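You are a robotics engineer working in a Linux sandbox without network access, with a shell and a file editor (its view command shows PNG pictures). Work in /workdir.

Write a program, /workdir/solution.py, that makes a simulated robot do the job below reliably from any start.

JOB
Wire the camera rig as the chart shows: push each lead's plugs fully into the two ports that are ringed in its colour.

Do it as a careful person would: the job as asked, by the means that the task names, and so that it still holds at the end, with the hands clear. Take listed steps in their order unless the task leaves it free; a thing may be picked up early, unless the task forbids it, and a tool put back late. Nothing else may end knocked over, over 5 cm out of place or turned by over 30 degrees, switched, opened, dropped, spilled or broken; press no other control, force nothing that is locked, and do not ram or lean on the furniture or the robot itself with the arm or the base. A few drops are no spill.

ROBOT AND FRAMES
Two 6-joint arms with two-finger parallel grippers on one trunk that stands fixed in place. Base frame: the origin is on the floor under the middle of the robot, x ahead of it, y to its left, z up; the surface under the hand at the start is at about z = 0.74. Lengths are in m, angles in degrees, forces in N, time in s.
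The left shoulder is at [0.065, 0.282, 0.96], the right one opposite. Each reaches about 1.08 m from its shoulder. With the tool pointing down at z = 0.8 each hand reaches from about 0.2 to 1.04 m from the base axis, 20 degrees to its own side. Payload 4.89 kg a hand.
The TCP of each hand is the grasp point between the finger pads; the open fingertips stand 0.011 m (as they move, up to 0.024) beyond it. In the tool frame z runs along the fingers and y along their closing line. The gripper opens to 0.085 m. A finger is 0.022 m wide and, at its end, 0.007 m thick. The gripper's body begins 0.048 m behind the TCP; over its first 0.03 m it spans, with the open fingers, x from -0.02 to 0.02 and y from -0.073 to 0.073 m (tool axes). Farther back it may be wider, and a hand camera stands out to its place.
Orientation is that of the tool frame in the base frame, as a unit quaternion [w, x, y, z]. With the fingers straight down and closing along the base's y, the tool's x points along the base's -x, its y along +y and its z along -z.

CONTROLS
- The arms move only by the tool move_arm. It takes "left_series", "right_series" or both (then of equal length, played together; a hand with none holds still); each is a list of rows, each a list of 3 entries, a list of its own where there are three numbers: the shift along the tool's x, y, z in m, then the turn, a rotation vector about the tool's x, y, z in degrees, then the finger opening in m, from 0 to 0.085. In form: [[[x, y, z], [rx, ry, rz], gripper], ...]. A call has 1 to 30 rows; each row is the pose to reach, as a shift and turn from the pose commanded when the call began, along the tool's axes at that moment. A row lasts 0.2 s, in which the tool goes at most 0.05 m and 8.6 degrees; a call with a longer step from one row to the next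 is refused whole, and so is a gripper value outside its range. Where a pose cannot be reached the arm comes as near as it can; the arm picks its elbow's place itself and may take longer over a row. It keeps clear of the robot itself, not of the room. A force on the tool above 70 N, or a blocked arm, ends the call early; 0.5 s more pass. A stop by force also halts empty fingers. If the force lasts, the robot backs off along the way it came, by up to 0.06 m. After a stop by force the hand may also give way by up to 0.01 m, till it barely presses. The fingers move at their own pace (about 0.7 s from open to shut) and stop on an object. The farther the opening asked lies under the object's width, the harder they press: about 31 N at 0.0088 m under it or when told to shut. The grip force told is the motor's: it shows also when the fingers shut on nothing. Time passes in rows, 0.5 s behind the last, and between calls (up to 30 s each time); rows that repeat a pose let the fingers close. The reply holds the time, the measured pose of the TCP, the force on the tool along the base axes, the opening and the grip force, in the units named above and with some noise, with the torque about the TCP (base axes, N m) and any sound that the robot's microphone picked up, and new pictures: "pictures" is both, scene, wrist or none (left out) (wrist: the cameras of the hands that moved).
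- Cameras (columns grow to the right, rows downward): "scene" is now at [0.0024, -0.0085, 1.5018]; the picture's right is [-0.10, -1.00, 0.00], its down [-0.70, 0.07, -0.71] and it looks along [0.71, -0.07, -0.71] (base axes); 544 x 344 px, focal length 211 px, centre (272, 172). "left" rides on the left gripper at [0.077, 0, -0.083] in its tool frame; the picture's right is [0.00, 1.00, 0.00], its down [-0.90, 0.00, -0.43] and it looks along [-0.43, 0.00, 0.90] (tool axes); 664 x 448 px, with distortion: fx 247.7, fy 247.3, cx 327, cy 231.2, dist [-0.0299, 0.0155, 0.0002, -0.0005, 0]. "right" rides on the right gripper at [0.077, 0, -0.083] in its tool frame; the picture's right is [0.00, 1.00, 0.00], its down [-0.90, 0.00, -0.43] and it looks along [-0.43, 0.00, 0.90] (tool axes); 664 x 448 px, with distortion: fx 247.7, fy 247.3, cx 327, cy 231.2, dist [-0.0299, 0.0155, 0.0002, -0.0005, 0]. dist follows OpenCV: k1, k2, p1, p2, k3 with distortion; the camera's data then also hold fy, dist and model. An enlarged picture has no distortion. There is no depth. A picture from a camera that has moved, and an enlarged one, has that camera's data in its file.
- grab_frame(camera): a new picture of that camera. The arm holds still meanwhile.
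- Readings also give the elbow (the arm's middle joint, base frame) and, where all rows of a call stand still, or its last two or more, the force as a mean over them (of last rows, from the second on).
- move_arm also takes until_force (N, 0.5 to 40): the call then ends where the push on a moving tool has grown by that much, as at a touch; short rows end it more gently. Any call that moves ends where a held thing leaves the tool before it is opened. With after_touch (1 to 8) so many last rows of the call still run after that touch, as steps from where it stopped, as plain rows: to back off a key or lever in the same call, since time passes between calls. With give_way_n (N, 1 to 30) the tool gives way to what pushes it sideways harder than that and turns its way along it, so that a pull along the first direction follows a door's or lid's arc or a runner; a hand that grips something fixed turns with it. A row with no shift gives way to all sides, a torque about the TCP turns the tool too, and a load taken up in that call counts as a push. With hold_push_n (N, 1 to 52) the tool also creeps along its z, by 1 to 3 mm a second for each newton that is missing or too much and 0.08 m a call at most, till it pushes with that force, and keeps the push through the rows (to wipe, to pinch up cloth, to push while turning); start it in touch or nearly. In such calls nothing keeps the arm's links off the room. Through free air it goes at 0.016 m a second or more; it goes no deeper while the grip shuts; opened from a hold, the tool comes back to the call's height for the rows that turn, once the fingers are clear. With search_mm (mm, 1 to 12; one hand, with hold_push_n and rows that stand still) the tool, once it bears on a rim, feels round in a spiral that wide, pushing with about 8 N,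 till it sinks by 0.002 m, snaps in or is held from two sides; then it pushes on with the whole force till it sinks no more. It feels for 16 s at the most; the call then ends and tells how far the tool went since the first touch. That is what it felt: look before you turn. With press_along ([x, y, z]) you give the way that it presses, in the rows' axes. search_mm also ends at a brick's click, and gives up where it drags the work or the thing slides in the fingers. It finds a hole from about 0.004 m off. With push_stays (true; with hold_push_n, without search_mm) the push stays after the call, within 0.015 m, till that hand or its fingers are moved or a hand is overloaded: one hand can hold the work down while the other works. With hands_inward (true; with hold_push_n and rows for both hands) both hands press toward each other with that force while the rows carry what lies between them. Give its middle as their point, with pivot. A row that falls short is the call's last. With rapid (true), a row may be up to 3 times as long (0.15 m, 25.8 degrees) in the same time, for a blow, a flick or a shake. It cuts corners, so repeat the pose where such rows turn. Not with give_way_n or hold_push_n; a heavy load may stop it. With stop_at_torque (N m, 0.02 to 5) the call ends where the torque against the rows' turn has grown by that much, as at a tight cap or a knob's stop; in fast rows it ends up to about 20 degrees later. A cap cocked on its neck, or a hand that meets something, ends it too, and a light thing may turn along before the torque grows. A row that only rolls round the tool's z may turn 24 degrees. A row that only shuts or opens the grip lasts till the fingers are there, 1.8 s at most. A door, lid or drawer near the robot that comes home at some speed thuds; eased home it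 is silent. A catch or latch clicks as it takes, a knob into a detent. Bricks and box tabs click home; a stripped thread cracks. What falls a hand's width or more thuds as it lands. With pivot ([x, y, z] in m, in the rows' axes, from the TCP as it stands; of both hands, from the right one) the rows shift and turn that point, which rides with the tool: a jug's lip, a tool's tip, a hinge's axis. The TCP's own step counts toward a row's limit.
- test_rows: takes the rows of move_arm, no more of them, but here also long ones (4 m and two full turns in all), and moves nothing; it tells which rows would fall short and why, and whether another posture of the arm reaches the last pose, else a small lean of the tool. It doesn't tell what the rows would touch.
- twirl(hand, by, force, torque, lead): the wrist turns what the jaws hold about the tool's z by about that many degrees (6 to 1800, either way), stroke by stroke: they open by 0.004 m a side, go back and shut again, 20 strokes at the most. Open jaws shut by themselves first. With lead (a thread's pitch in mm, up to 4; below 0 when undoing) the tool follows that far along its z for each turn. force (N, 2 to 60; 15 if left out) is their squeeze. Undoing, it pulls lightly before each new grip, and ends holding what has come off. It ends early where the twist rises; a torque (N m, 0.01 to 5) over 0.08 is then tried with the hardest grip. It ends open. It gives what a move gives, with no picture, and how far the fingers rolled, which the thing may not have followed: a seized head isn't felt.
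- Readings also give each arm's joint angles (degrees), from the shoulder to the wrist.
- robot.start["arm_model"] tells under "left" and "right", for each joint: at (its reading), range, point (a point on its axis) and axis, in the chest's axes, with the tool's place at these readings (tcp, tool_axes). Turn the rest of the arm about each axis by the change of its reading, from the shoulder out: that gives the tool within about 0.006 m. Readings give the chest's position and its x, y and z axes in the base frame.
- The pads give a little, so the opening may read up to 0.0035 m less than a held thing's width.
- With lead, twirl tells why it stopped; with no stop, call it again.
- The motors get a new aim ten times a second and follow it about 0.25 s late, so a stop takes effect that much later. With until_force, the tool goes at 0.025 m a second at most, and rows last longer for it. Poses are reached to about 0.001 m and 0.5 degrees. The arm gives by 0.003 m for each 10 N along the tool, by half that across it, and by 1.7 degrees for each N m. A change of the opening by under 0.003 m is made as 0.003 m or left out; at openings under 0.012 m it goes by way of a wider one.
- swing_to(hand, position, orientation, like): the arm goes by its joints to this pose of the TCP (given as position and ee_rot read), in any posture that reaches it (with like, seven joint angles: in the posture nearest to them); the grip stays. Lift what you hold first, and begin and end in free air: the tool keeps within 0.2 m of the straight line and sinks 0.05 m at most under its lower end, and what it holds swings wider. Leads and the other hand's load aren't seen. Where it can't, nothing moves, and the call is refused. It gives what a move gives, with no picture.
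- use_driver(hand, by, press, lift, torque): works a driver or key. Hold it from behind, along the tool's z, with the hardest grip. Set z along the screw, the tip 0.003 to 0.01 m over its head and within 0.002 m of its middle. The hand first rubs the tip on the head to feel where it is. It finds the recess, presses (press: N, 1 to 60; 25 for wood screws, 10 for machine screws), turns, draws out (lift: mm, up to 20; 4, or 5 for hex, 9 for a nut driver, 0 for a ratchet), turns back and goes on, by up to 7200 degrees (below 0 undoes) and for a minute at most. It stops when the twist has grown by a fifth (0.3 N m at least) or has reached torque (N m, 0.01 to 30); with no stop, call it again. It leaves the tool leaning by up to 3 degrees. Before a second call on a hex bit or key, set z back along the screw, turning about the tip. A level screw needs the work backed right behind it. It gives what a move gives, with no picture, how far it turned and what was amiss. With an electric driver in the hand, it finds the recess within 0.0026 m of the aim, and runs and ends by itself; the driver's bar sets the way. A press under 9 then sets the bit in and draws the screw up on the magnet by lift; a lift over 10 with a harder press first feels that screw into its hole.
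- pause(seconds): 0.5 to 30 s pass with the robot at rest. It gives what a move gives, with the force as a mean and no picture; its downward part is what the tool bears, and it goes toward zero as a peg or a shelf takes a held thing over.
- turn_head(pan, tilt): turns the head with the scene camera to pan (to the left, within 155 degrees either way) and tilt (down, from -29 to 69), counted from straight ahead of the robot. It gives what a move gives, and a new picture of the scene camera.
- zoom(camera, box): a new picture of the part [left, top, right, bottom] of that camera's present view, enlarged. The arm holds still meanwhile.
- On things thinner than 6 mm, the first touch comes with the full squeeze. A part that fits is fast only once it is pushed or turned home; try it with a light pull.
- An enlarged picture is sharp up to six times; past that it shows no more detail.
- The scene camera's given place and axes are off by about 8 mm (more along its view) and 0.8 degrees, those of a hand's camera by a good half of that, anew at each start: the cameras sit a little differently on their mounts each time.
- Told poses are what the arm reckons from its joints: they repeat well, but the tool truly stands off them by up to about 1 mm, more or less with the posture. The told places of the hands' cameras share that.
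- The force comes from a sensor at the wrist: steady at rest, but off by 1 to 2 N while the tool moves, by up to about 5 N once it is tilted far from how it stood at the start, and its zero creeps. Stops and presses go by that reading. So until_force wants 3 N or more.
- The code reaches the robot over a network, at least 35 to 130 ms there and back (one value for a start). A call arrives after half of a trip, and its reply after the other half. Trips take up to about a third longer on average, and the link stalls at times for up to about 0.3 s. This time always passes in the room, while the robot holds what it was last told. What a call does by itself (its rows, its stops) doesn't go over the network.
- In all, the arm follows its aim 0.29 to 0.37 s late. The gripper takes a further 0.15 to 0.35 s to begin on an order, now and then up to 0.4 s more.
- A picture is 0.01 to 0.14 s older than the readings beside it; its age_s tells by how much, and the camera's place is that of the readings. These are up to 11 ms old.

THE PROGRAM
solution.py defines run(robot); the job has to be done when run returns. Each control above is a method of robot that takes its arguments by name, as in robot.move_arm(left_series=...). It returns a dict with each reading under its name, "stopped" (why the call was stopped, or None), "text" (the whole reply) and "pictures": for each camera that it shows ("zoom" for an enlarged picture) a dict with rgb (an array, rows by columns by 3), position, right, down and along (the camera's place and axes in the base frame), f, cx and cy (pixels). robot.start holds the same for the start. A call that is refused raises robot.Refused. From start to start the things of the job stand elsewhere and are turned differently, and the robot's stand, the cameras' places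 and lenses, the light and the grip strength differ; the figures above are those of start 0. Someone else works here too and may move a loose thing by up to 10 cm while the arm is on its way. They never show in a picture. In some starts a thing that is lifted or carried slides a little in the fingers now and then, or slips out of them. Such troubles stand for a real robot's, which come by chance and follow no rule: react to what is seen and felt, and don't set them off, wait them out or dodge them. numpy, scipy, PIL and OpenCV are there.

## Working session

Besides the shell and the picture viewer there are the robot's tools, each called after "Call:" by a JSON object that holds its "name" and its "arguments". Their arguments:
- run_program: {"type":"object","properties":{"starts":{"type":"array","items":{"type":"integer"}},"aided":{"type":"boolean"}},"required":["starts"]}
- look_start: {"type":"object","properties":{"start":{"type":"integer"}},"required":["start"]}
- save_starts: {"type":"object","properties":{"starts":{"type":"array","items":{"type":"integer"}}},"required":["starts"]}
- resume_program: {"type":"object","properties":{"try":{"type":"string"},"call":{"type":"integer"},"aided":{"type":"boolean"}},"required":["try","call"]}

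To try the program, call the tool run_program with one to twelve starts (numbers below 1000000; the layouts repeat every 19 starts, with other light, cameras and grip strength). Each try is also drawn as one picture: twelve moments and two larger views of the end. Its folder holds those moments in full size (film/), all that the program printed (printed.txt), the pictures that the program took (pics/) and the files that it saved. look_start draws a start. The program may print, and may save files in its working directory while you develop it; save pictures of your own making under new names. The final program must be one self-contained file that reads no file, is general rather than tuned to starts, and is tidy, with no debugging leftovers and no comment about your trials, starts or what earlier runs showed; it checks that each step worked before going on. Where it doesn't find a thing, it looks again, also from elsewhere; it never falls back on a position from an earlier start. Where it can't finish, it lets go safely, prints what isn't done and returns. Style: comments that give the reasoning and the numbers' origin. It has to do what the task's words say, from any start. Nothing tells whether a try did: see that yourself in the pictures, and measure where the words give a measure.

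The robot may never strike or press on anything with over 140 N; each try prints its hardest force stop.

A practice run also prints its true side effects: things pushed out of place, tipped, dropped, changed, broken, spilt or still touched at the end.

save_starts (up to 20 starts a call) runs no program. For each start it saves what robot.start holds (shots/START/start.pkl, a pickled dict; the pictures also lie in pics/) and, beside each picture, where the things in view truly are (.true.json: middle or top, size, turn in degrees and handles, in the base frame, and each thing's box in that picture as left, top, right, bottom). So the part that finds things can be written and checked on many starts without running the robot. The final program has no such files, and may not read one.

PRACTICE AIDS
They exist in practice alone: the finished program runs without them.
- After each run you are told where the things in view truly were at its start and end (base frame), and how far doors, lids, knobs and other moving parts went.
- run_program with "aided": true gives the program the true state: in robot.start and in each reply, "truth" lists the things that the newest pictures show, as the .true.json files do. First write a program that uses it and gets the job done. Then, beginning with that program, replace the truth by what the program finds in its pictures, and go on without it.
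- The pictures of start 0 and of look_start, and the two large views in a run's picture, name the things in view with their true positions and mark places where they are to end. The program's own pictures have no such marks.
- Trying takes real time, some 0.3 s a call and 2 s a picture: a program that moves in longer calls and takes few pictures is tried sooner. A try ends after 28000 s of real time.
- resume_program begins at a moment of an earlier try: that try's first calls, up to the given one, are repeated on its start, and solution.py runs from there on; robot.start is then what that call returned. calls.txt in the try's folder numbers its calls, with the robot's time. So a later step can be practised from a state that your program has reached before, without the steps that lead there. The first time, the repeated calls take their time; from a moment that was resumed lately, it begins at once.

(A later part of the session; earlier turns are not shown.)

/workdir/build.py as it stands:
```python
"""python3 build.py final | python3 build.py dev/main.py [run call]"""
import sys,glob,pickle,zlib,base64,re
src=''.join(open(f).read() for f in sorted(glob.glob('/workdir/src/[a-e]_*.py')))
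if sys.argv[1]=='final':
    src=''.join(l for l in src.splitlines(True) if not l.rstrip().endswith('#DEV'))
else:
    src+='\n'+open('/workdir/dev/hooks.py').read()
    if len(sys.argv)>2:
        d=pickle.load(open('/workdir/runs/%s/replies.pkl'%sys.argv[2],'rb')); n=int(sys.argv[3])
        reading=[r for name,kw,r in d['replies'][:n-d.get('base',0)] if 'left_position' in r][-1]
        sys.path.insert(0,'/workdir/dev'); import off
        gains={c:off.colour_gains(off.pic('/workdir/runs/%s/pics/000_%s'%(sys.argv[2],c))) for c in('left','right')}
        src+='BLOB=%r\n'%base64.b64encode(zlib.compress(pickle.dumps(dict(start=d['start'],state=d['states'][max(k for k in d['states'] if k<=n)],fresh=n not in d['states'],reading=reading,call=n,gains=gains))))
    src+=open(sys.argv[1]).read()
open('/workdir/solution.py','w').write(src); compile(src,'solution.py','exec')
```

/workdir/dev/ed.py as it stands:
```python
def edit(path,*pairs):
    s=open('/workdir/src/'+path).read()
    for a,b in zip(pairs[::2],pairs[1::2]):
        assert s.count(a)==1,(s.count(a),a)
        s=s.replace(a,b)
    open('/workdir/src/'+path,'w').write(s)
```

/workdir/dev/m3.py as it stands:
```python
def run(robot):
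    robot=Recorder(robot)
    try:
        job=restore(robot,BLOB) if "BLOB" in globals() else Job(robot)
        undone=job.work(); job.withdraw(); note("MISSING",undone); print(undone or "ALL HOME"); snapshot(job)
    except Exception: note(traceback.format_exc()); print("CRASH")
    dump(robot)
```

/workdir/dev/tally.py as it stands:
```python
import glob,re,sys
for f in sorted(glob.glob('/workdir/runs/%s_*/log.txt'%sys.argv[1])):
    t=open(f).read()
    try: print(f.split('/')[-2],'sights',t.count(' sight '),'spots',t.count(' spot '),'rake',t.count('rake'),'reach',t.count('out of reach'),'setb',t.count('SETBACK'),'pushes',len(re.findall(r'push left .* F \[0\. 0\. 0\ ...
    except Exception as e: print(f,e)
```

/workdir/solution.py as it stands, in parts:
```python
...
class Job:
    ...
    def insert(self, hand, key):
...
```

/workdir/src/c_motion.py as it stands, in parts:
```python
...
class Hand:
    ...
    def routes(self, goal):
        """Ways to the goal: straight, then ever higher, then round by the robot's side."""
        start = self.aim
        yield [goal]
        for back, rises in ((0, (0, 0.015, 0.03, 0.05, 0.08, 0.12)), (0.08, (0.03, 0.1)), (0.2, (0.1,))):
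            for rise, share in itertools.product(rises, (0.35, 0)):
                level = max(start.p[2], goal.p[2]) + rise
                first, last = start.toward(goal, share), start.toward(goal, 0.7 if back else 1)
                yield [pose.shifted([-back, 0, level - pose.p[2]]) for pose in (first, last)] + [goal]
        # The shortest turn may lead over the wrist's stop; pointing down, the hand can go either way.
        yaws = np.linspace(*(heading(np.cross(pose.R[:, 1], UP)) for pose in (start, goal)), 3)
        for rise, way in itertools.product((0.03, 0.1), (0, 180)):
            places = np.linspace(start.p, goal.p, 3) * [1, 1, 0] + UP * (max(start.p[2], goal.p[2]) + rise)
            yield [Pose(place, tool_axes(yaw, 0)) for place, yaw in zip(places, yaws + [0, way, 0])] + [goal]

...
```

```bash
cd /workdir && cat > /tmp/e1.py <<'EOF'
import sys; sys.path.insert(0,'/workdir/dev')
from ed import edit
edit('c_motion.py','''        # The shortest turn may lead over the wrist's stop; pointing down, the hand can go either way.
''','''        # The shortest turn may lead over the wrist's stop. Pointing down, the hand turns the other way.
''','''        for rise, way in itertools.product((0.03, 0.1), (0, 180)):
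            places''','''        for rise in (0.03, 0.1):
            places''','zip(places, yaws + [0, way, 0])] + [goal]','zip(places, yaws)] + [goal]')
EOF
python3 /tmp/e1.py; sed -i "s#gains={c:off.colour_gains(off.pic('/workdir/runs/%s/pics/000_%s'%(sys.argv\[2\],c)))#gains={c:off.colour_gains(off.pic(off.first((int(sys.argv[2][:3]),int(sys.argv[2][9:])))+'/pics/000_'+c))#" build.py; python3 build.py dev/m3.py 048_start2048 379; grep -c BLOB solution.py
```

```text
2
```

Call:
{"name": "resume_program", "arguments": {"try": "048_start2048", "call": 379}}

```text
start 2048: the program ran to its end; ended at 878 s after 188 calls; force stops 0; side effects: none; picture: runs/049_start2048/film.png
truly, at the start (base frame, m): blue lead middle [0.749, 0.478, 0.746]; blue plug middle [0.632, 0.496, 0.75], turned -89.0 degrees; blue plug middle [0.632, 0.457, 0.75], turned -89.0 degrees; yellow lead middle [0.751, 0.396, 0.746]; yellow plug middle [0.63, 0.414, 0.75], turned -89.0 degrees; yellow plug middle [0.631, 0.374, 0.75], turned -89.0 degrees; purple lead middle [0.752, 0.314, 0.746]; purple plug middle [0.634, 0.332, 0.75], turned -89.0 degrees; purple plug middle [0.634, 0.292, 0.75], turned -89.0 degrees; red lead middle [0.767, -0.185, 0.746]; red plug middle [0.648, -0.172, 0.75], turned -86.0 degrees; red plug middle [0.65, -0.212, 0.75], turned -87.0 degrees; orange lead middle [0.772, -0.266, 0.746]; orange plug middle [0.651, -0.254, 0.75], turned -86.0 degrees; orange plug middle [0.653, -0.294, 0.75], turned -87.0 degrees; green lead middle [0.776, -0.349, 0.746]
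truly, at the end (base frame, m): blue lead middle [0.748, 0.152, 0.898]; blue plug middle [0.681, 0.17, 0.795], turned -89.0 degrees; blue plug middle [0.796, 0.195, 0.807], turned -89.0 degrees; yellow lead middle [0.743, 0.17, 0.825]; yellow plug middle [0.681, 0.082, 0.792], turned -152.0 degrees; yellow plug middle [0.795, 0.151, 0.804], turned -88.0 degrees; purple lead middle [0.738, 0.095, 0.871]; purple plug middle [0.68, -0.006, 0.794], turned -163.0 degrees; purple plug middle [0.795, 0.091, 0.812], turned -89.0 degrees; red lead middle [0.782, -0.057, 0.86]; red plug middle [0.794, 0.027, 0.8], turned -93.0 degrees; red plug middle [0.68, -0.05, 0.794], turned -16.0 degrees; orange lead middle [0.74, -0.054, 0.827]; orange plug middle [0.794, -0.033, 0.804], turned -92.0 degrees; orange plug middle [0.68, 0.038, 0.792], turned -16.0 degrees; green lead middle [0.723, -0.011, 0.817]
ALL HOME
```

```bash
cd /workdir && grep -v "register\|find\|feel" runs/049_start2048/log.txt | cut -c1-190 | head -40; python3 build.py dev/m3.py; cp -r src src_bak_049
```

```text
 571.0 #389 standing ('blue', 'hub') out -0.1 share 3.25 of 4
 571.0 #389 standing ('green', 'hub') out 0.1 share 3.07 of 4
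 571.0 #389 standing ('yellow', 'hub') out 0.1 share 3.48 of 4
 571.0 #389 standing ('green', 'device') out -0.4 share 2.81 of 4
 571.0 #389 standing ('purple', 'device') out -0.2 share 2.51 of 4
 571.0 #389 standing ('orange', 'device') out -0.3 share 3.30 of 4
 571.0 #389 standing ('blue', 'device') out 0.9 share 2.97 of 4
 571.0 #389 standing ('yellow', 'device') out 0.2 share 2.72 of 4
 571.0 #389 standing ('red', 'device') out 0.2 share 3.00 of 4
 592.8 #399 standing ('blue', 'device') out 0.9 share 4.57 of 8
 609.2 #409 standing ('blue', 'device') out 0.9 share 2.89 of 4
 628.9 #419 standing ('blue', 'device') out 0.9 share 4.04 of 8
 637.1 #422   push left 0.6 off [0.25 0.54] F [0. 0. 0.] turn 0.22 
 638.5 #423   push left 0.6 off [0.11 0.3 ] F [-0.7  1.3  5.3] turn 0.52 
 639.8 #424   push left -0.2 off [0.06 0.28] F [-1.6  2.  10.7] turn 0.56 
 641.1 #425   push left -0.3 off [0.01 0.26] F [-0.6  1.8 16.6] turn 0.74 
 642.5 #426   push left -0.5 off [0.21 0.14] F [ 0.4 -0.4 24.3] turn 0.25 
 643.8 #427   push left -0.7 off [0.13 0.1 ] F [-1.8  0.4 31.3] turn 0.36 
 645.2 #428   push left -0.7 off [ 0.16 -0.07] F [-2.9  0.7 38.9] turn 0.50 
 649.2 #431 DONE ('blue', 'device')
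 664.1 #441 standing ('blue', 'hub') out -0.0 share 3.45 of 4
 664.1 #441 standing ('green', 'hub') out 0.0 share 3.63 of 4
 664.1 #441 standing ('yellow', 'hub') out -0.0 share 3.50 of 4
 664.1 #441 standing ('green', 'device') out -0.2 share 3.00 of 4
 664.1 #441 standing ('purple', 'device') out -0.2 share 2.92 of 4
 664.1 #441 standing ('orange', 'device') out -0.3 share 3.51 of 4
 664.1 #441 standing ('blue', 'device') out -0.2 share 3.13 of 4
 664.1 #441 standing ('yellow', 'device') out 0.2 share 2.72 of 4
 664.1 #441 standing ('red', 'device') out 0.3 share 3.17 of 4
 669.4 #444 lying orange right mid [ 0.7175 -0.2422  0.7521] rig [  39. -302.] tail 40 pitch -2 roll 1 share 1.00
 669.4 #444 any grasp (0, 14, np.float64(0.0)) least depth 0.00
 671.9 #446 lying2 orange mid [ 0.7183 -0.2427  0.7514] rig [  39. -303.] tail 40 pitch -1 roll 0 share 1.00
 671.9 #446 any grasp (0, 14, np.float64(0.0)) least depth 0.00
 671.9 #446 spot mid [ 0.639  -0.2196  0.7502] rig [ -40. -280.] tail 33 pitch -0 roll 0 15
 677.3 #449 descent short -2.5 miss [ 0.1  0.2 -2.5] z 4.1 [ 0.1 -0.1  1.3]
 685.6 #454    call right 6 stopped in row 6 (right hand): the force on the tool changed by as muc [] F [0.3 0.5 0.6] gap 0.012
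 685.6 #454 put down short 5.8
 690.2 #459 lying orange right mid [ 0.6407 -0.2198  0.7518] rig [ -38. -280.] tail 29 pitch -3 roll 0 share 1.00
 690.2 #459 ready grasp tilt 50 back 20.0 spare 5.1 depth 0.00
 692.9 #461 lying2 orange mid [ 0.6408 -0.2202  0.7518] rig [ -38. -281.] tail 29 pitch -4 roll 0 share 1.00
```

Call:
{"name": "run_program", "arguments": {"starts": [2060,2061,2062,2063,2064,2065,2066,2067,2068,2069,2070,2071]}}

```text
start 2060: the program ran to its end; ended at 759 s after 475 calls; force stops 0; side effects: none; picture: runs/050_start2060/film.png
truly, at the start (base frame, m): blue lead middle [0.792, 0.47, 0.746]; blue plug middle [0.674, 0.485, 0.75], turned -87.0 degrees; blue plug middle [0.676, 0.445, 0.75], turned -87.0 degrees; yellow lead middle [0.796, 0.389, 0.746]; yellow plug middle [0.675, 0.403, 0.75], turned -87.0 degrees; yellow plug middle [0.677, 0.363, 0.75], turned -87.0 degrees; purple lead middle [0.8, 0.307, 0.746]; purple plug middle [0.681, 0.321, 0.75], turned -87.0 degrees; purple plug middle [0.683, 0.281, 0.75], turned -87.0 degrees; red lead middle [0.812, -0.184, 0.746]; red plug middle [0.694, -0.171, 0.75], turned -87.0 degrees; red plug middle [0.696, -0.211, 0.75], turned -87.0 degrees; orange lead middle [0.817, -0.266, 0.746]; orange plug middle [0.696, -0.253, 0.75], turned -87.0 degrees; orange plug middle [0.699, -0.293, 0.75], turned -87.0 degrees; green lead middle [0.822, -0.348, 0.746]
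truly, at the end (base frame, m): blue lead middle [0.849, 0.18, 0.894]; blue plug middle [0.786, 0.173, 0.795], turned 92.0 degrees; blue plug middle [0.9, 0.199, 0.807], turned -88.0 degrees; yellow lead middle [0.822, 0.16, 0.862]; yellow plug middle [0.786, 0.084, 0.792], turned -157.0 degrees; yellow plug middle [0.9, 0.155, 0.804], turned -89.0 degrees; purple lead middle [0.848, 0.104, 0.866]; purple plug middle [0.787, -0.003, 0.794], turned -159.0 degrees; purple plug middle [0.9, 0.095, 0.812], turned -90.0 degrees; red lead middle [0.885, -0.057, 0.813]; red plug middle [0.901, 0.031, 0.8], turned -90.0 degrees; red plug middle [0.787, -0.047, 0.794], turned -38.0 degrees; orange lead middle [0.856, -0.054, 0.836]; orange plug middle [0.901, -0.029, 0.804], turned -93.0 degrees; orange plug middle [0.787, 0.04, 0.792], turned -18.0 degrees; green lead middle [0.83, -0.008, 0.82]
ALL HOME

start 2061: the program ran to its end; ended at 1006 s after 635 calls; force stops 0; side effects: none; picture: runs/050_start2061/film.png
truly, at the start (base frame, m): blue lead middle [0.812, 0.432, 0.746]; blue plug middle [0.694, 0.446, 0.75], turned -87.0 degrees; blue plug middle [0.696, 0.406, 0.75], turned -87.0 degrees; yellow lead middle [0.817, 0.351, 0.746]; yellow plug middle [0.696, 0.364, 0.75], turned -87.0 degrees; yellow plug middle [0.698, 0.324, 0.75], turned -87.0 degrees; purple lead middle [0.821, 0.269, 0.746]; purple plug middle [0.702, 0.282, 0.75], turned -87.0 degrees; purple plug middle [0.705, 0.242, 0.75], turned -87.0 degrees; red lead middle [0.812, -0.257, 0.746]; red plug middle [0.694, -0.236, 0.75], turned -90.0 degrees; red plug middle [0.694, -0.276, 0.75], turned -91.0 degrees; orange lead middle [0.811, -0.339, 0.746]; orange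 plug middle [0.692, -0.318, 0.75], turned -90.0 degrees; orange plug middle [0.691, -0.358, 0.75], turned -91.0 degrees; green lead middle [0.81, -0.421, 0.746]
truly, at the end (base frame, m): blue lead middle [0.877, 0.159, 0.806]; blue plug middle [0.792, 0.111, 0.795], turned 89.0 degrees; blue plug middle [0.906, 0.132, 0.807], turned -90.0 degrees; yellow lead middle [0.844, 0.113, 0.846]; yellow plug middle [0.788, 0.023, 0.792], turned -165.0 degrees; yellow plug middle [0.905, 0.088, 0.804], turned -91.0 degrees; purple lead middle [0.881, 0.128, 0.797]; purple plug middle [0.739, 0.135, 0.751], turned 168.0 degrees; purple plug middle [0.902, 0.029, 0.812], turned -90.0 degrees; red lead middle [0.889, -0.122, 0.849]; red plug middle [0.9, -0.036, 0.8], turned -94.0 degrees; red plug middle [0.783, -0.109, 0.794], turned -36.0 degrees; orange lead middle [0.849, -0.11, 0.817]; orange plug middle [0.898, -0.096, 0.804], turned -87.0 degrees; orange plug middle [0.787, -0.022, 0.792], turned -8.0 degrees; green lead middle [0.856, -0.051, 0.812]
the hub's purple plug: there is no free place to lay the plug
the hub's purple plug: there is no free place to lay the plug
the hub's purple plug: the plug slipped from the fingers
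the hub's purple plug: the plug lies where the hand cannot take it
the hub's purple plug: there is no free place to lay the plug
the hub's purple plug: there is no free place to lay the plug
the hub's purple plug: there is no free place to lay the plug
the hub's purple plug: there is no free place to lay the plug
the hub's purple plug: the plug lies where the hand cannot take it
the hub's purple plug: there is no free place to lay the plug
the hub's purple plug: there is no free place to lay the plug
["the hub's purple plug is not home"]

start 2062: the program ran to its end; ended at 901 s after 601 calls; force stops 0; side effects: none; picture: runs/050_start2062/film.png
truly, at the start (base frame, m): blue lead middle [0.7, 0.382, 0.746]; blue plug middle [0.583, 0.4, 0.75], turned -89.0 degrees; blue plug middle [0.583, 0.36, 0.75], turned -89.0 degrees; yellow lead middle [0.702, 0.3, 0.746]; yellow plug middle [0.582, 0.318, 0.75], turned -89.0 degrees; yellow plug middle [0.582, 0.278, 0.75], turned -89.0 degrees; purple lead middle [0.704, 0.218, 0.746]; purple plug middle [0.585, 0.236, 0.75], turned -89.0 degrees; purple plug middle [0.586, 0.196, 0.75], turned -89.0 degrees; red lead middle [0.717, -0.293, 0.746]; red plug middle [0.599, -0.273, 0.75], turned -90.0 degrees; red plug middle [0.599, -0.313, 0.75], turned -90.0 degrees; orange lead middle [0.717, -0.375, 0.746]; orange plug middle [0.597, -0.355, 0.75], turned -90.0 degrees; orange plug middle [0.597, -0.395, 0.75], turned -90.0 degrees; green lead middle [0.717, -0.457, 0.746]
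truly, at the end (base frame, m): blue lead middle [0.771, 0.098, 0.806]; blue plug middle [0.691, 0.048, 0.795], turned 91.0 degrees; blue plug middle [0.805, 0.072, 0.807], turned -89.0 degrees; yellow lead middle [0.752, 0.052, 0.848]; yellow plug middle [0.69, -0.04, 0.792], turned -170.0 degrees; yellow plug middle [0.805, 0.028, 0.804], turned -86.0 degrees; purple lead middle [0.732, -0.024, 0.853]; purple plug middle [0.689, -0.128, 0.794], turned -152.0 degrees; purple plug middle [0.804, -0.032, 0.812], turned -90.0 degrees; red lead middle [0.793, -0.182, 0.838]; red plug middle [0.803, -0.096, 0.8], turned -94.0 degrees; red plug middle [0.688, -0.172, 0.794], turned -18.0 degrees; orange lead middle [0.756, -0.17, 0.81]; orange plug middle [0.802, -0.156, 0.804], turned -91.0 degrees; orange plug middle [0.689, -0.084, 0.792], turned -34.0 degrees; green lead middle [0.758, -0.091, 0.816]
the hub's green plug: as the plug is held, the hand cannot bring it to the port
the hub's green plug: the fingers shut to 18 mm, which is not the plug's size
the hub's green plug: the fingers shut to 18 mm, which is not the plug's size
the hub's green plug: as the plug is held, the hand cannot bring it to the port
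the hub's green plug: the plug does not lie as it was seen
the hub's green plug: the plug does not lie as it was seen
the hub's green plug: the plug does not lie as it was seen
the hub's green plug: the plug does not lie as it was seen
ALL HOME

start 2063: the program ran to its end; ended at 698 s after 469 calls; force stops 0; side effects: none; picture: runs/050_start2063/film.png
truly, at the start (base frame, m): blue lead middle [0.749, 0.366, 0.746]; blue plug middle [0.631, 0.383, 0.75], turned -89.0 degrees; blue plug middle [0.632, 0.343, 0.75], turned -89.0 degrees; yellow lead middle [0.751, 0.284, 0.746]; yellow plug middle [0.631, 0.301, 0.75], turned -89.0 degrees; yellow plug middle [0.632, 0.261, 0.75], turned -89.0 degrees; purple lead middle [0.753, 0.202, 0.746]; purple plug middle [0.635, 0.219, 0.75], turned -89.0 degrees; purple plug middle [0.636, 0.179, 0.75], turned -89.0 degrees; red lead middle [0.778, -0.299, 0.746]; red plug middle [0.661, -0.279, 0.75], turned -90.0 degrees; red plug middle [0.661, -0.319, 0.75], turned -90.0 degrees; orange lead middle [0.779, -0.381, 0.746]; orange plug middle [0.659, -0.361, 0.75], turned -90.0 degrees; orange plug middle [0.659, -0.401, 0.75], turned -90.0 degrees; green lead middle [0.779, -0.463, 0.746]
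truly, at the end (base frame, m): blue lead middle [0.744, 0.142, 0.836]; blue plug middle [0.681, 0.052, 0.795], turned -83.0 degrees; blue plug middle [0.791, 0.09, 0.807], turned -82.0 degrees; yellow lead middle [0.74, 0.062, 0.842]; yellow plug middle [0.69, -0.035, 0.792], turned -156.0 degrees; yellow plug middle [0.796, 0.047, 0.804], turned -80.0 degrees; purple lead middle [0.781, -0.1, 0.885]; purple plug middle [0.7, -0.123, 0.794], turned -163.0 degrees; purple plug middle [0.802, -0.013, 0.812], turned -82.0 degrees; red lead middle [0.806, -0.161, 0.866]; red plug middle [0.809, -0.077, 0.8], turned -85.0 degrees; red plug middle [0.705, -0.167, 0.794], turned -12.0 degrees; orange lead middle [0.758, -0.167, 0.841]; orange plug middle [0.816, -0.136, 0.804], turned -86.0 degrees; orange plug middle [0.695, -0.079, 0.792], turned -22.0 degrees; green lead middle [0.723, -0.117, 0.822]
the hub's purple plug: the hand has no clear way
ALL HOME

start 2064: the program ran to its end; ended at 681 s after 450 calls; force stops 0; side effects: none; picture: runs/050_start2064/film.png
truly, at the start (base frame, m): blue lead middle [0.759, 0.515, 0.746]; blue plug middle [0.641, 0.531, 0.75], turned -88.0 degrees; blue plug middle [0.642, 0.491, 0.75], turned -88.0 degrees; yellow lead middle [0.762, 0.433, 0.746]; yellow plug middle [0.642, 0.449, 0.75], turned -88.0 degrees; yellow plug middle [0.643, 0.409, 0.75], turned -88.0 degrees; purple lead middle [0.765, 0.351, 0.746]; purple plug middle [0.647, 0.367, 0.75], turned -88.0 degrees; purple plug middle [0.648, 0.327, 0.75], turned -88.0 degrees; red lead middle [0.759, -0.143, 0.746]; red plug middle [0.641, -0.13, 0.75], turned -87.0 degrees; red plug middle [0.643, -0.17, 0.75], turned -87.0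 degrees; orange lead middle [0.764, -0.225, 0.746]; orange plug middle [0.643, -0.212, 0.75], turned -87.0 degrees; orange plug middle [0.646, -0.252, 0.75], turned -87.0 degrees; green lead middle [0.769, -0.307, 0.746]
truly, at the end (base frame, m): blue lead middle [0.822, 0.228, 0.891]; blue plug middle [0.757, 0.22, 0.795], turned 89.0 degrees; blue plug middle [0.872, 0.242, 0.807], turned -91.0 degrees; yellow lead middle [0.794, 0.207, 0.858]; yellow plug middle [0.753, 0.132, 0.792], turned -169.0 degrees; yellow plug middle [0.87, 0.198, 0.804], turned -89.0 degrees; purple lead middle [0.817, 0.15, 0.863]; purple plug middle [0.75, 0.044, 0.794], turned -166.0 degrees; purple plug middle [0.867, 0.138, 0.812], turned -87.0 degrees; red lead middle [0.85, -0.011, 0.856]; red plug middle [0.865, 0.074, 0.8], turned -99.0 degrees; red plug middle [0.748, 0.0, 0.794], turned -21.0 degrees; orange lead middle [0.811, -0.007, 0.821]; orange plug middle [0.862, 0.014, 0.804], turned -95.0 degrees; orange plug middle [0.751, 0.088, 0.792], turned -39.0 degrees; green lead middle [0.82, 0.056, 0.812]
ALL HOME

start 2065: the program ran to its end; ended at 685 s after 451 calls; force stops 0; side effects: none; picture: runs/050_start2065/film.png
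truly, at the start (base frame, m): blue lead middle [0.713, 0.371, 0.746]; blue plug middle [0.596, 0.394, 0.75], turned -91.0 degrees; blue plug middle [0.596, 0.354, 0.75], turned -91.0 degrees; yellow lead middle [0.712, 0.29, 0.746]; yellow plug middle [0.592, 0.312, 0.75], turned -91.0 degrees; yellow plug middle [0.591, 0.272, 0.75], turned -91.0 degrees; purple lead middle [0.71, 0.208, 0.746]; purple plug middle [0.593, 0.23, 0.75], turned -91.0 degrees; purple plug middle [0.592, 0.19, 0.75], turned -91.0 degrees; red lead middle [0.71, -0.295, 0.746]; red plug middle [0.593, -0.273, 0.75], turned -91.0 degrees; red plug middle [0.592, -0.313, 0.75], turned -91.0 degrees; orange lead middle [0.709, -0.377, 0.746]; orange plug middle [0.589, -0.355, 0.75], turned -91.0 degrees; orange plug middle [0.588, -0.395, 0.75], turned -91.0 degrees; green lead middle [0.707, -0.459, 0.746]
truly, at the end (base frame, m): blue lead middle [0.72, 0.069, 0.888]; blue plug middle [0.647, 0.059, 0.795], turned 90.0 degrees; blue plug middle [0.762, 0.082, 0.807], turned -90.0 degrees; yellow lead middle [0.684, 0.05, 0.858]; yellow plug middle [0.645, -0.029, 0.792], turned -163.0 degrees; yellow plug middle [0.761, 0.038, 0.804], turned -90.0 degrees; purple lead middle [0.71, -0.012, 0.861]; purple plug middle [0.643, -0.117, 0.794], turned -159.0 degrees; purple plug middle [0.759, -0.022, 0.812], turned -91.0 degrees; red lead middle [0.745, -0.17, 0.858]; red plug middle [0.758, -0.086, 0.8], turned -93.0 degrees; red plug middle [0.642, -0.162, 0.795], turned -20.0 degrees; orange lead middle [0.699, -0.168, 0.824]; orange plug middle [0.756, -0.146, 0.804], turned -94.0 degrees; orange plug middle [0.644, -0.074, 0.792], turned -29.0 degrees; green lead middle [0.684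, -0.121, 0.818]
ALL HOME

start 2066: the program ran to its end; ended at 694 s after 467 calls; force stops 0; side effects: none; picture: runs/050_start2066/film.png
truly, at the start (base frame, m): blue lead middle [0.704, 0.409, 0.746]; blue plug middle [0.586, 0.423, 0.75], turned -87.0 degrees; blue plug middle [0.588, 0.384, 0.75], turned -87.0 degrees; yellow lead middle [0.709, 0.328, 0.746]; yellow plug middle [0.588, 0.341, 0.75], turned -87.0 degrees; yellow plug middle [0.59, 0.301, 0.75], turned -87.0 degrees; purple lead middle [0.713, 0.246, 0.746]; purple plug middle [0.594, 0.26, 0.75], turned -87.0 degrees; purple plug middle [0.597, 0.22, 0.75], turned -87.0 degrees; red lead middle [0.717, -0.243, 0.746]; red plug middle [0.599, -0.223, 0.75], turned -90.0 degrees; red plug middle [0.599, -0.263, 0.75], turned -90.0 degrees; orange lead middle [0.717, -0.325, 0.746]; orange plug middle [0.597, -0.305, 0.75], turned -90.0 degrees; orange plug middle [0.597, -0.345, 0.75], turned -90.0 degrees; green lead middle [0.717, -0.407, 0.746]
truly, at the end (base frame, m): blue lead middle [0.694, 0.089, 0.901]; blue plug middle [0.633, 0.105, 0.795], turned -93.0 degrees; blue plug middle [0.748, 0.125, 0.807], turned -92.0 degrees; yellow lead middle [0.673, 0.085, 0.869]; yellow plug middle [0.629, 0.017, 0.792], turned -162.0 degrees; yellow plug middle [0.746, 0.081, 0.804], turned -90.0 degrees; purple lead middle [0.686, 0.032, 0.871]; purple plug middle [0.624, -0.071, 0.794], turned -163.0 degrees; purple plug middle [0.743, 0.021, 0.812], turned -94.0 degrees; red lead middle [0.727, -0.127, 0.851]; red plug middle [0.74, -0.043, 0.8], turned -95.0 degrees; red plug middle [0.622, -0.115, 0.794], turned -29.0 degrees; orange lead middle [0.689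, -0.118, 0.816]; orange plug middle [0.736, -0.103, 0.804], turned -96.0 degrees; orange plug middle [0.626, -0.027, 0.792], turned -23.0 degrees; green lead middle [0.695, -0.037, 0.881]
ALL HOME

start 2067: the program ran to its end; ended at 654 s after 451 calls; force stops 0; side effects: none; picture: runs/050_start2067/film.png
truly, at the start (base frame, m): blue lead middle [0.749, 0.478, 0.746]; blue plug middle [0.632, 0.496, 0.75], turned -89.0 degrees; blue plug middle [0.632, 0.457, 0.75], turned -89.0 degrees; yellow lead middle [0.751, 0.396, 0.746]; yellow plug middle [0.63, 0.414, 0.75], turned -89.0 degrees; yellow plug middle [0.631, 0.374, 0.75], turned -89.0 degrees; purple lead middle [0.752, 0.314, 0.746]; purple plug middle [0.634, 0.332, 0.75], turned -89.0 degrees; purple plug middle [0.634, 0.292, 0.75], turned -89.0 degrees; red lead middle [0.767, -0.185, 0.746]; red plug middle [0.648, -0.172, 0.75], turned -86.0 degrees; red plug middle [0.65, -0.212, 0.75], turned -87.0 degrees; orange lead middle [0.772, -0.266, 0.746]; orange plug middle [0.651, -0.254, 0.75], turned -86.0 degrees; orange plug middle [0.653, -0.294, 0.75], turned -87.0 degrees; green lead middle [0.776, -0.349, 0.746]
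truly, at the end (base frame, m): blue lead middle [0.747, 0.151, 0.897]; blue plug middle [0.681, 0.17, 0.795], turned -90.0 degrees; blue plug middle [0.796, 0.195, 0.807], turned -89.0 degrees; yellow lead middle [0.738, 0.17, 0.836]; yellow plug middle [0.681, 0.082, 0.792], turned -161.0 degrees; yellow plug middle [0.795, 0.151, 0.804], turned -87.0 degrees; purple lead middle [0.739, 0.096, 0.871]; purple plug middle [0.681, -0.005, 0.794], turned -163.0 degrees; purple plug middle [0.795, 0.091, 0.812], turned -89.0 degrees; red lead middle [0.782, -0.057, 0.857]; red plug middle [0.794, 0.027, 0.8], turned -89.0 degrees; red plug middle [0.68, -0.05, 0.794], turned -19.0 degrees; orange lead middle [0.741, -0.054, 0.824]; orange plug middle [0.794, -0.033, 0.804], turned -91.0 degrees; orange plug middle [0.68, 0.038, 0.792], turned -17.0 degrees; green lead middle [0.726, -0.01, 0.818]
ALL HOME

start 2068: the program ran to its end; ended at 653 s after 423 calls; force stops 0; side effects: none; picture: runs/050_start2068/film.png
truly, at the start (base frame, m): blue lead middle [0.701, 0.429, 0.746]; blue plug middle [0.583, 0.442, 0.75], turned -87.0 degrees; blue plug middle [0.585, 0.402, 0.75], turned -87.0 degrees; yellow lead middle [0.706, 0.347, 0.746]; yellow plug middle [0.585, 0.36, 0.75], turned -87.0 degrees; yellow plug middle [0.587, 0.32, 0.75], turned -87.0 degrees; purple lead middle [0.71, 0.265, 0.746]; purple plug middle [0.592, 0.278, 0.75], turned -87.0 degrees; purple plug middle [0.594, 0.239, 0.75], turned -87.0 degrees; red lead middle [0.707, -0.249, 0.746]; red plug middle [0.589, -0.232, 0.75], turned -89.0 degrees; red plug middle [0.59, -0.272, 0.75], turned -89.0 degrees; orange lead middle [0.709, -0.331, 0.746]; orange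 plug middle [0.588, -0.314, 0.75], turned -89.0 degrees; orange plug middle [0.589, -0.354, 0.75], turned -89.0 degrees; green lead middle [0.71, -0.413, 0.746]
truly, at the end (base frame, m): blue lead middle [0.722, 0.181, 0.818]; blue plug middle [0.65, 0.1, 0.795], turned -86.0 degrees; blue plug middle [0.762, 0.133, 0.807], turned -85.0 degrees; yellow lead middle [0.709, 0.11, 0.847]; yellow plug middle [0.655, 0.013, 0.792], turned -150.0 degrees; yellow plug middle [0.765, 0.089, 0.804], turned -84.0 degrees; purple lead middle [0.7, 0.026, 0.864]; purple plug middle [0.66, -0.075, 0.794], turned -154.0 degrees; purple plug middle [0.768, 0.029, 0.812], turned -85.0 degrees; red lead middle [0.765, -0.12, 0.855]; red plug middle [0.772, -0.035, 0.8], turned -86.0 degrees; red plug middle [0.662, -0.119, 0.794], turned -17.0 degrees; orange lead middle [0.725, -0.117, 0.819]; orange plug middle [0.775, -0.095, 0.804], turned -87.0 degrees; orange plug middle [0.657, -0.032, 0.792], turned -23.0 degrees; green lead middle [0.729, -0.058, 0.812]
ALL HOME

start 2069: the program ran to its end; ended at 682 s after 429 calls; force stops 0; side effects: none; picture: runs/050_start2069/film.png
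truly, at the start (base frame, m): blue lead middle [0.694, 0.418, 0.746]; blue plug middle [0.576, 0.423, 0.75], turned -82.0 degrees; blue plug middle [0.581, 0.383, 0.75], turned -82.0 degrees; yellow lead middle [0.705, 0.337, 0.746]; yellow plug middle [0.584, 0.341, 0.75], turned -82.0 degrees; yellow plug middle [0.589, 0.302, 0.75], turned -82.0 degrees; purple lead middle [0.716, 0.256, 0.746]; purple plug middle [0.597, 0.26, 0.75], turned -82.0 degrees; purple plug middle [0.602, 0.221, 0.75], turned -82.0 degrees; red lead middle [0.71, -0.254, 0.746]; red plug middle [0.594, -0.224, 0.75], turned -95.0 degrees; red plug middle [0.591, -0.264, 0.75], turned -95.0 degrees; orange lead middle [0.703, -0.336, 0.746]; orange plug middle [0.585, -0.306, 0.75], turned -95.0 degrees; orange plug middle [0.582, -0.345, 0.75], turned -95.0 degrees; green lead middle [0.696, -0.418, 0.746]
truly, at the end (base frame, m): blue lead middle [0.738, 0.118, 0.891]; blue plug middle [0.672, 0.111, 0.795], turned 88.0 degrees; blue plug middle [0.787, 0.131, 0.807], turned -92.0 degrees; yellow lead middle [0.711, 0.098, 0.859]; yellow plug middle [0.668, 0.023, 0.792], turned -165.0 degrees; yellow plug middle [0.785, 0.087, 0.804], turned -88.0 degrees; purple lead middle [0.732, 0.04, 0.864]; purple plug middle [0.663, -0.065, 0.794], turned -159.0 degrees; purple plug middle [0.782, 0.027, 0.812], turned -90.0 degrees; red lead middle [0.765, -0.12, 0.855]; red plug middle [0.779, -0.037, 0.8], turned -86.0 degrees; red plug middle [0.662, -0.109, 0.794], turned -22.0 degrees; orange lead middle [0.723, -0.113, 0.815]; orange plug middle [0.776, -0.097, 0.804], turned -104.0 degrees; orange plug middle [0.666, -0.021, 0.792], turned -34.0 degrees; green lead middle [0.735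, -0.051, 0.811]
ALL HOME

start 2070: the program ran to its end; ended at 737 s after 468 calls; force stops 0; side effects: none; picture: runs/050_start2070/film.png
truly, at the start (base frame, m): blue lead middle [0.827, 0.458, 0.746]; blue plug middle [0.71, 0.477, 0.75], turned -90.0 degrees; blue plug middle [0.71, 0.437, 0.75], turned -90.0 degrees; yellow lead middle [0.828, 0.376, 0.746]; yellow plug middle [0.708, 0.395, 0.75], turned -90.0 degrees; yellow plug middle [0.708, 0.355, 0.75], turned -90.0 degrees; purple lead middle [0.829, 0.294, 0.746]; purple plug middle [0.711, 0.313, 0.75], turned -90.0 degrees; purple plug middle [0.711, 0.273, 0.75], turned -90.0 degrees; red lead middle [0.811, -0.185, 0.746]; red plug middle [0.693, -0.168, 0.75], turned -89.0 degrees; red plug middle [0.694, -0.208, 0.75], turned -89.0 degrees; orange lead middle [0.813, -0.267, 0.746]; orange plug middle [0.693, -0.25, 0.75], turned -89.0 degrees; orange plug middle [0.694, -0.29, 0.75], turned -89.0 degrees; green lead middle [0.815, -0.349, 0.746]
truly, at the end (base frame, m): blue lead middle [0.841, 0.179, 0.894]; blue plug middle [0.776, 0.168, 0.795], turned 93.0 degrees; blue plug middle [0.89, 0.198, 0.807], turned -87.0 degrees; yellow lead middle [0.812, 0.158, 0.862]; yellow plug middle [0.779, 0.08, 0.792], turned -147.0 degrees; yellow plug middle [0.891, 0.154, 0.804], turned -86.0 degrees; purple lead middle [0.841, 0.101, 0.867]; purple plug middle [0.782, -0.008, 0.794], turned -163.0 degrees; purple plug middle [0.893, 0.094, 0.812], turned -88.0 degrees; red lead middle [0.879, -0.057, 0.809]; red plug middle [0.895, 0.03, 0.8], turned -88.0 degrees; red plug middle [0.784, -0.052, 0.794], turned -41.0 degrees; orange lead middle [0.862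, -0.051, 0.827]; orange plug middle [0.897, -0.03, 0.804], turned -88.0 degrees; orange plug middle [0.781, 0.036, 0.792], turned -29.0 degrees; green lead middle [0.852, 0.012, 0.811]
ALL HOME

start 2071: the program ran to its end; ended at 613 s after 409 calls; force stops 0; side effects: none; picture: runs/050_start2071/film.png
truly, at the start (base frame, m): blue lead middle [0.781, 0.366, 0.746]; blue plug middle [0.665, 0.392, 0.75], turned -93.0 degrees; blue plug middle [0.663, 0.352, 0.75], turned -93.0 degrees; yellow lead middle [0.777, 0.284, 0.746]; yellow plug middle [0.658, 0.311, 0.75], turned -93.0 degrees; yellow plug middle [0.656, 0.271, 0.75], turned -93.0 degrees; purple lead middle [0.772, 0.202, 0.746]; purple plug middle [0.656, 0.229, 0.75], turned -93.0 degrees; purple plug middle [0.654, 0.189, 0.75], turned -93.0 degrees; red lead middle [0.755, -0.292, 0.746]; red plug middle [0.637, -0.277, 0.75], turned -88.0 degrees; red plug middle [0.639, -0.317, 0.75], turned -88.0 degrees; orange lead middle [0.759, -0.374, 0.746]; orange plug middle [0.638, -0.359, 0.75], turned -88.0 degrees; orange plug middle [0.64, -0.399, 0.75], turned -88.0 degrees; green lead middle [0.762, -0.456, 0.746]
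truly, at the end (base frame, m): blue lead middle [0.815, 0.075, 0.896]; blue plug middle [0.755, 0.069, 0.795], turned 89.0 degrees; blue plug middle [0.869, 0.092, 0.807], turned -90.0 degrees; yellow lead middle [0.791, 0.055, 0.864]; yellow plug middle [0.752, -0.019, 0.792], turned -160.0 degrees; yellow plug middle [0.868, 0.048, 0.804], turned -90.0 degrees; purple lead middle [0.812, -0.001, 0.867]; purple plug middle [0.75, -0.107, 0.794], turned -163.0 degrees; purple plug middle [0.867, -0.012, 0.812], turned -91.0 degrees; red lead middle [0.853, -0.161, 0.855]; red plug middle [0.865, -0.076, 0.8], turned -93.0 degrees; red plug middle [0.749, -0.151, 0.794], turned -22.0 degrees; orange lead middle [0.813, -0.15, 0.814]; orange plug middle [0.863, -0.136, 0.804], turned -95.0 degrees; orange plug middle [0.751, -0.063, 0.792], turned -11.0 degrees; green lead middle [0.82, -0.094, 0.813]
ALL HOME
```

```bash
cd /workdir; python3 dev/tally.py 050; grep -v "register\|find\|feel\|push left\|standing" runs/050_start2061/log.txt | cut -c1-190 | awk '/DONE .*orange.*hub/{f=1} f' | head -70; grep "purple" runs/050_start2061/log.txt | head -12 | cut -c1-170
```

```text
050_start2060 sights 14 spots 4 rake 0 reach 0 setb 0 pushes 12 max out 0.6 min share 0.7 rig moves 2.0
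050_start2061 sights 14 spots 5 rake 0 reach 0 setb 11 pushes 13 max out 0.8 min share 0.76 rig moves 3.0
050_start2062 sights 14 spots 3 rake 0 reach 0 setb 8 pushes 12 max out 0.2 min share 0.79 rig moves 2.0
050_start2063 sights 14 spots 2 rake 0 reach 0 setb 1 pushes 12 max out 0.3 min share 0.71 rig moves 2.0
050_start2064 sights 13 spots 2 rake 0 reach 0 setb 0 pushes 13 max out 0.5 min share 0.81 rig moves 2.0
050_start2065 sights 13 spots 2 rake 0 reach 0 setb 0 pushes 12 max out 0.9 min share 0.73 rig moves 1.0
050_start2066 sights 13 spots 4 rake 0 reach 0 setb 0 pushes 12 max out 0.5 min share 0.65 rig moves 1.1
050_start2067 sights 12 spots 3 rake 0 reach 0 setb 0 pushes 12 max out 0.1 min share 0.82 rig moves 2.0
050_start2068 sights 12 spots 1 rake 0 reach 0 setb 0 pushes 12 max out 0.4 min share 0.88 rig moves 2.1
050_start2069 sights 13 spots 1 rake 0 reach 0 setb 0 pushes 13 max out 0.3 min share 0.79 rig moves 1.1
050_start2070 sights 12 spots 4 rake 0 reach 0 setb 0 pushes 12 max out 0.2 min share 0.8 rig moves 1.0
050_start2071 sights 12 spots 0 rake 0 reach 0 setb 0 pushes 12 max out 0.5 min share 0.9 rig moves 3.0
 629.3 #416 DONE ('orange', 'hub')
 635.2 #420 lying purple left mid [0.784  0.2379 0.7535] rig [-13. 236.] tail -32 pitch -12 roll 1 share 0.96
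 635.2 #420 ready grasp tilt 45 back 21.0 spare 5.4 depth 0.12
 637.9 #422 lying2 purple mid [0.7845 0.2375 0.7523] rig [-12. 236.] tail -32 pitch -11 roll 0 share 0.96
 637.9 #422 any grasp (-20, 12, np.float64(0.0)) least depth 0.00
 637.9 #422 SETBACK the hub's purple plug there is no free place to lay the plug
 644.7 #427 lying purple left mid [0.7839 0.2381 0.7531] rig [-12. 236.] tail -32 pitch -13 roll 0 share 0.96
 644.7 #427 ready grasp tilt 45 back 20.0 spare 4.4 depth 0.17
 647.4 #429 lying2 purple mid [0.7844 0.2376 0.7522] rig [-12. 235.] tail -32 pitch -11 roll 0 share 0.96
 647.4 #429 any grasp (-20, 12, np.float64(0.0)) least depth 0.00
 647.4 #429 SETBACK the hub's purple plug there is no free place to lay the plug
 654.3 #434 lying purple left mid [0.7839 0.2381 0.7535] rig [-12. 236.] tail -32 pitch -11 roll 0 share 0.96
 654.3 #434 ready grasp tilt 45 back 21.0 spare 5.4 depth 0.16
 656.9 #436 lying2 purple mid [0.7845 0.2375 0.7525] rig [-12. 235.] tail -32 pitch -12 roll 0 share 0.96
 656.9 #436 ready grasp tilt 45 back 21.0 spare 5.4 depth 0.27
 661.9 #439    call left 5 stopped in row 5 (left hand): the force on the tool changed by as much [] F [-0.1 -0.9  3. ] gap 0.0187
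 663.2 #440    call left 3 stopped in row 3 (left hand): the force on the tool changed by as much [] F [ 0.2 -0.8  2.6] gap 0.0187
 663.2 #440 descent short 2.1 miss [-0.3  0.   2.1] z 11.6 [ 0.2 -0.8  2.6]
 687.4 #451    call left 20 stopped in row 13 (left hand): the held thing left the tool; the comma [] F [-2.2  2.1 -1.4] gap 0.0
 687.4 #451 SETBACK the hub's purple plug the plug slipped from the fingers
 695.5 #458 lying purple left mid [0.7389 0.1352 0.752 ] rig [-54. 131.] tail 52 pitch -23 roll 4 share 1.00
 695.5 #458 any grasp (-20, 4, np.float64(0.04)) least depth 0.00
 698.9 #460 lying2 purple mid [0.7393 0.1341 0.7515] rig [-53. 130.] tail 53 pitch -24 roll 2 share 0.98
 698.9 #460 any grasp None least depth 0.00
 698.9 #460 SETBACK the hub's purple plug the plug lies where the hand cannot take it
 707.5 #466 lying red right mid [ 0.7788 -0.2286  0.751 ] rig [   0. -231.] tail 28 pitch -11 roll 0 share 1.00
 707.5 #466 any grasp (-20, 12, np.float64(0.0)) least depth 0.00
 710.3 #468 lying2 red mid [ 0.7789 -0.228   0.752 ] rig [   0. -230.] tail 28 pitch -6 roll 0 share 1.00
 710.3 #468 any grasp (-20, 14, np.float64(0.02)) least depth 0.00
 710.3 #468 spot mid [ 0.681  -0.1547  0.7501] rig [-100. -161.] tail 19 pitch -0 roll 0 15
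 715.5 #471    call right 5 stopped in row 5 (right hand): the force on the tool changed by as muc [] F [-2.   0.9  0.7] gap 0.0191
 715.5 #471 descent short -0.9 miss [ 0.2 -0.3 -0.9] z 6.1 [-2.   0.9  0.7]
 724.7 #476    call right 6 stopped in row 6 (right hand): the force on the tool changed by as muc [] F [-0.7  0.7  1. ] gap 0.0121
 724.7 #476 put down short 0.7
 729.4 #481 lying red right mid [ 0.6893 -0.1522  0.747 ] rig [ -92. -158.] tail 12 pitch 3 roll 0 share 0.96
 729.4 #481 ready grasp tilt 45 back 21.0 spare 5.4 depth 0.00
 732.0 #483 lying2 red mid [ 0.6889 -0.1532  0.7475] rig [ -92. -159.] tail 3 pitch -11 roll 0 share 0.96
 732.0 #483 ready grasp tilt 50 back 20.0 spare 5.1 depth 0.00
 737.5 #486 descent short -3.1 miss [ 0.4 -0.1 -3.1] z 1.1 [ 2.7 -0.8  0.2]
 762.2 #500 sight ('red', 'hub') share 0.97 moved in hand [ 0.6  0.4 -0.7] [-0.   1.4  0. ] y 0.4 spare 4.0
 772.5 #507    call right 3  ['heard: snap'] F [-0.8  2.9 13.4] gap 0.0117
 776.7 #510 DONE ('red', 'hub')
 803.4 #524 lying purple left mid [0.7388 0.1349 0.7511] rig [-53. 131.] tail 52 pitch -23 roll 4 share 1.00
 803.4 #524 any grasp (-20, 4, np.float64(0.1)) least depth 0.00
 806.8 #526 lying2 purple mid [0.7392 0.1342 0.7511] rig [-52. 130.] tail 53 pitch -24 roll 1 share 0.96
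 806.8 #526 any grasp (-20, 4, np.float64(0.27)) least depth 0.00
 806.8 #526 SETBACK the hub's purple plug there is no free place to lay the plug
 816.9 #533 lying purple left mid [0.7375 0.1333 0.7504] rig [-55. 129.] tail 23 pitch 21 roll 1 share 0.77
 816.9 #533 any grasp (-40, 10, np.float64(0.0)) least depth 0.00
 819.5 #535 lying2 purple mid [0.7391 0.1354 0.7528] rig [-53. 131.] tail 53 pitch -23 roll 3 share 0.94
 819.5 #535 any grasp (-20, 4, np.float64(0.11)) least depth 0.00
 819.5 #535 SETBACK the hub's purple plug there is no free place to lay the plug
 827.5 #541 lying purple left mid [0.7387 0.1356 0.7521] rig [-54. 132.] tail 53 pitch -23 roll 2 share 1.00
 827.5 #541 any grasp (-20, 4, np.float64(0.03)) least depth 0.00
 830.9 #543 lying2 purple mid [0.7392 0.1341 0.7512] rig [-53. 130.] tail 53 pitch -23 roll 2 share 0.94
 830.9 #543 any grasp (-20, 4, np.float64(0.24)) least depth 0.00
 830.9 #543 SETBACK the hub's purple plug there is no free place to lay the plug
 879.4 #568 lying purple left mid [0.7393 0.1346 0.7503] rig [-53. 131.] tail -5 pitch 45 roll 5 share 0.84
 879.4 #568 any grasp (-40, 4, np.float64(0.0)) least depth 0.00
 881.9 #570 lying2 purple mid [0.7388 0.1351 0.7525] rig [-54. 131.] tail 53 pitch -24 roll 1 share 0.99
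 881.9 #570 any grasp (-20, 4, np.float64(0.13)) least depth 0.00
 881.9 #570 SETBACK the hub's purple plug there is no free place to lay the plug
 889.8 #576 lying purple left mid [0.7386 0.1355 0.752 ] rig [-54. 132.] tail 53 pitch -23 roll 3 share 1.00
 889.8 #576 any grasp (-20, 4, np.float64(0.16)) least depth 0.00
 893.2 #578 lying2 purple mid [0.7389 0.1344 0.7513] rig [-54. 131.] tail 53 pitch -24 roll 1 share 0.96
 893.2 #578 any grasp None least depth 0.00
 893.2 #578 SETBACK the hub's purple plug the plug lies where the hand cannot take it
 942.7 #603 lying purple left mid [0.7385 0.1359 0.7526] rig [-54. 132.] tail 53 pitch -24 roll 3 share 1.00
 942.7 #603 any grasp (-20, 4, np.float64(0.0)) least depth 0.00
 946.1 #605 lying2 purple mid [0.7391 0.1342 0.7513] rig [-53. 130.] tail 53 pitch -24 roll 2 share 0.96
  46.1 #32 lying purple left mid [0.7044 0.2436 0.7525] rig [-92. 239.] tail -0 pitch 11 roll 0 share 1.00
  48.9 #34 lying2 purple mid [0.7048 0.2426 0.7496] rig [-91. 238.] tail 3 pitch -1 roll 0 share 0.97
  66.2 #45 sight ('purple', 'device') share 1.00 moved in hand [ 1.9  1.2 -0.6] [ 0.   2.2 -0. ] y 1.2 spare 4.7
  80.5 #55 DONE ('purple', 'device')
 302.0 #203 standing ('purple', 'device') out 0.5 share 1.81 of 4
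 635.2 #420 lying purple left mid [0.784  0.2379 0.7535] rig [-13. 236.] tail -32 pitch -12 roll 1 share 0.96
 637.9 #422 lying2 purple mid [0.7845 0.2375 0.7523] rig [-12. 236.] tail -32 pitch -11 roll 0 share 0.96
 637.9 #422 SETBACK the hub's purple plug there is no free place to lay the plug
 644.7 #427 lying purple left mid [0.7839 0.2381 0.7531] rig [-12. 236.] tail -32 pitch -13 roll 0 share 0.96
 647.4 #429 lying2 purple mid [0.7844 0.2376 0.7522] rig [-12. 235.] tail -32 pitch -11 roll 0 share 0.96
 647.4 #429 SETBACK the hub's purple plug there is no free place to lay the plug
 654.3 #434 lying purple left mid [0.7839 0.2381 0.7535] rig [-12. 236.] tail -32 pitch -11 roll 0 share 0.96
```

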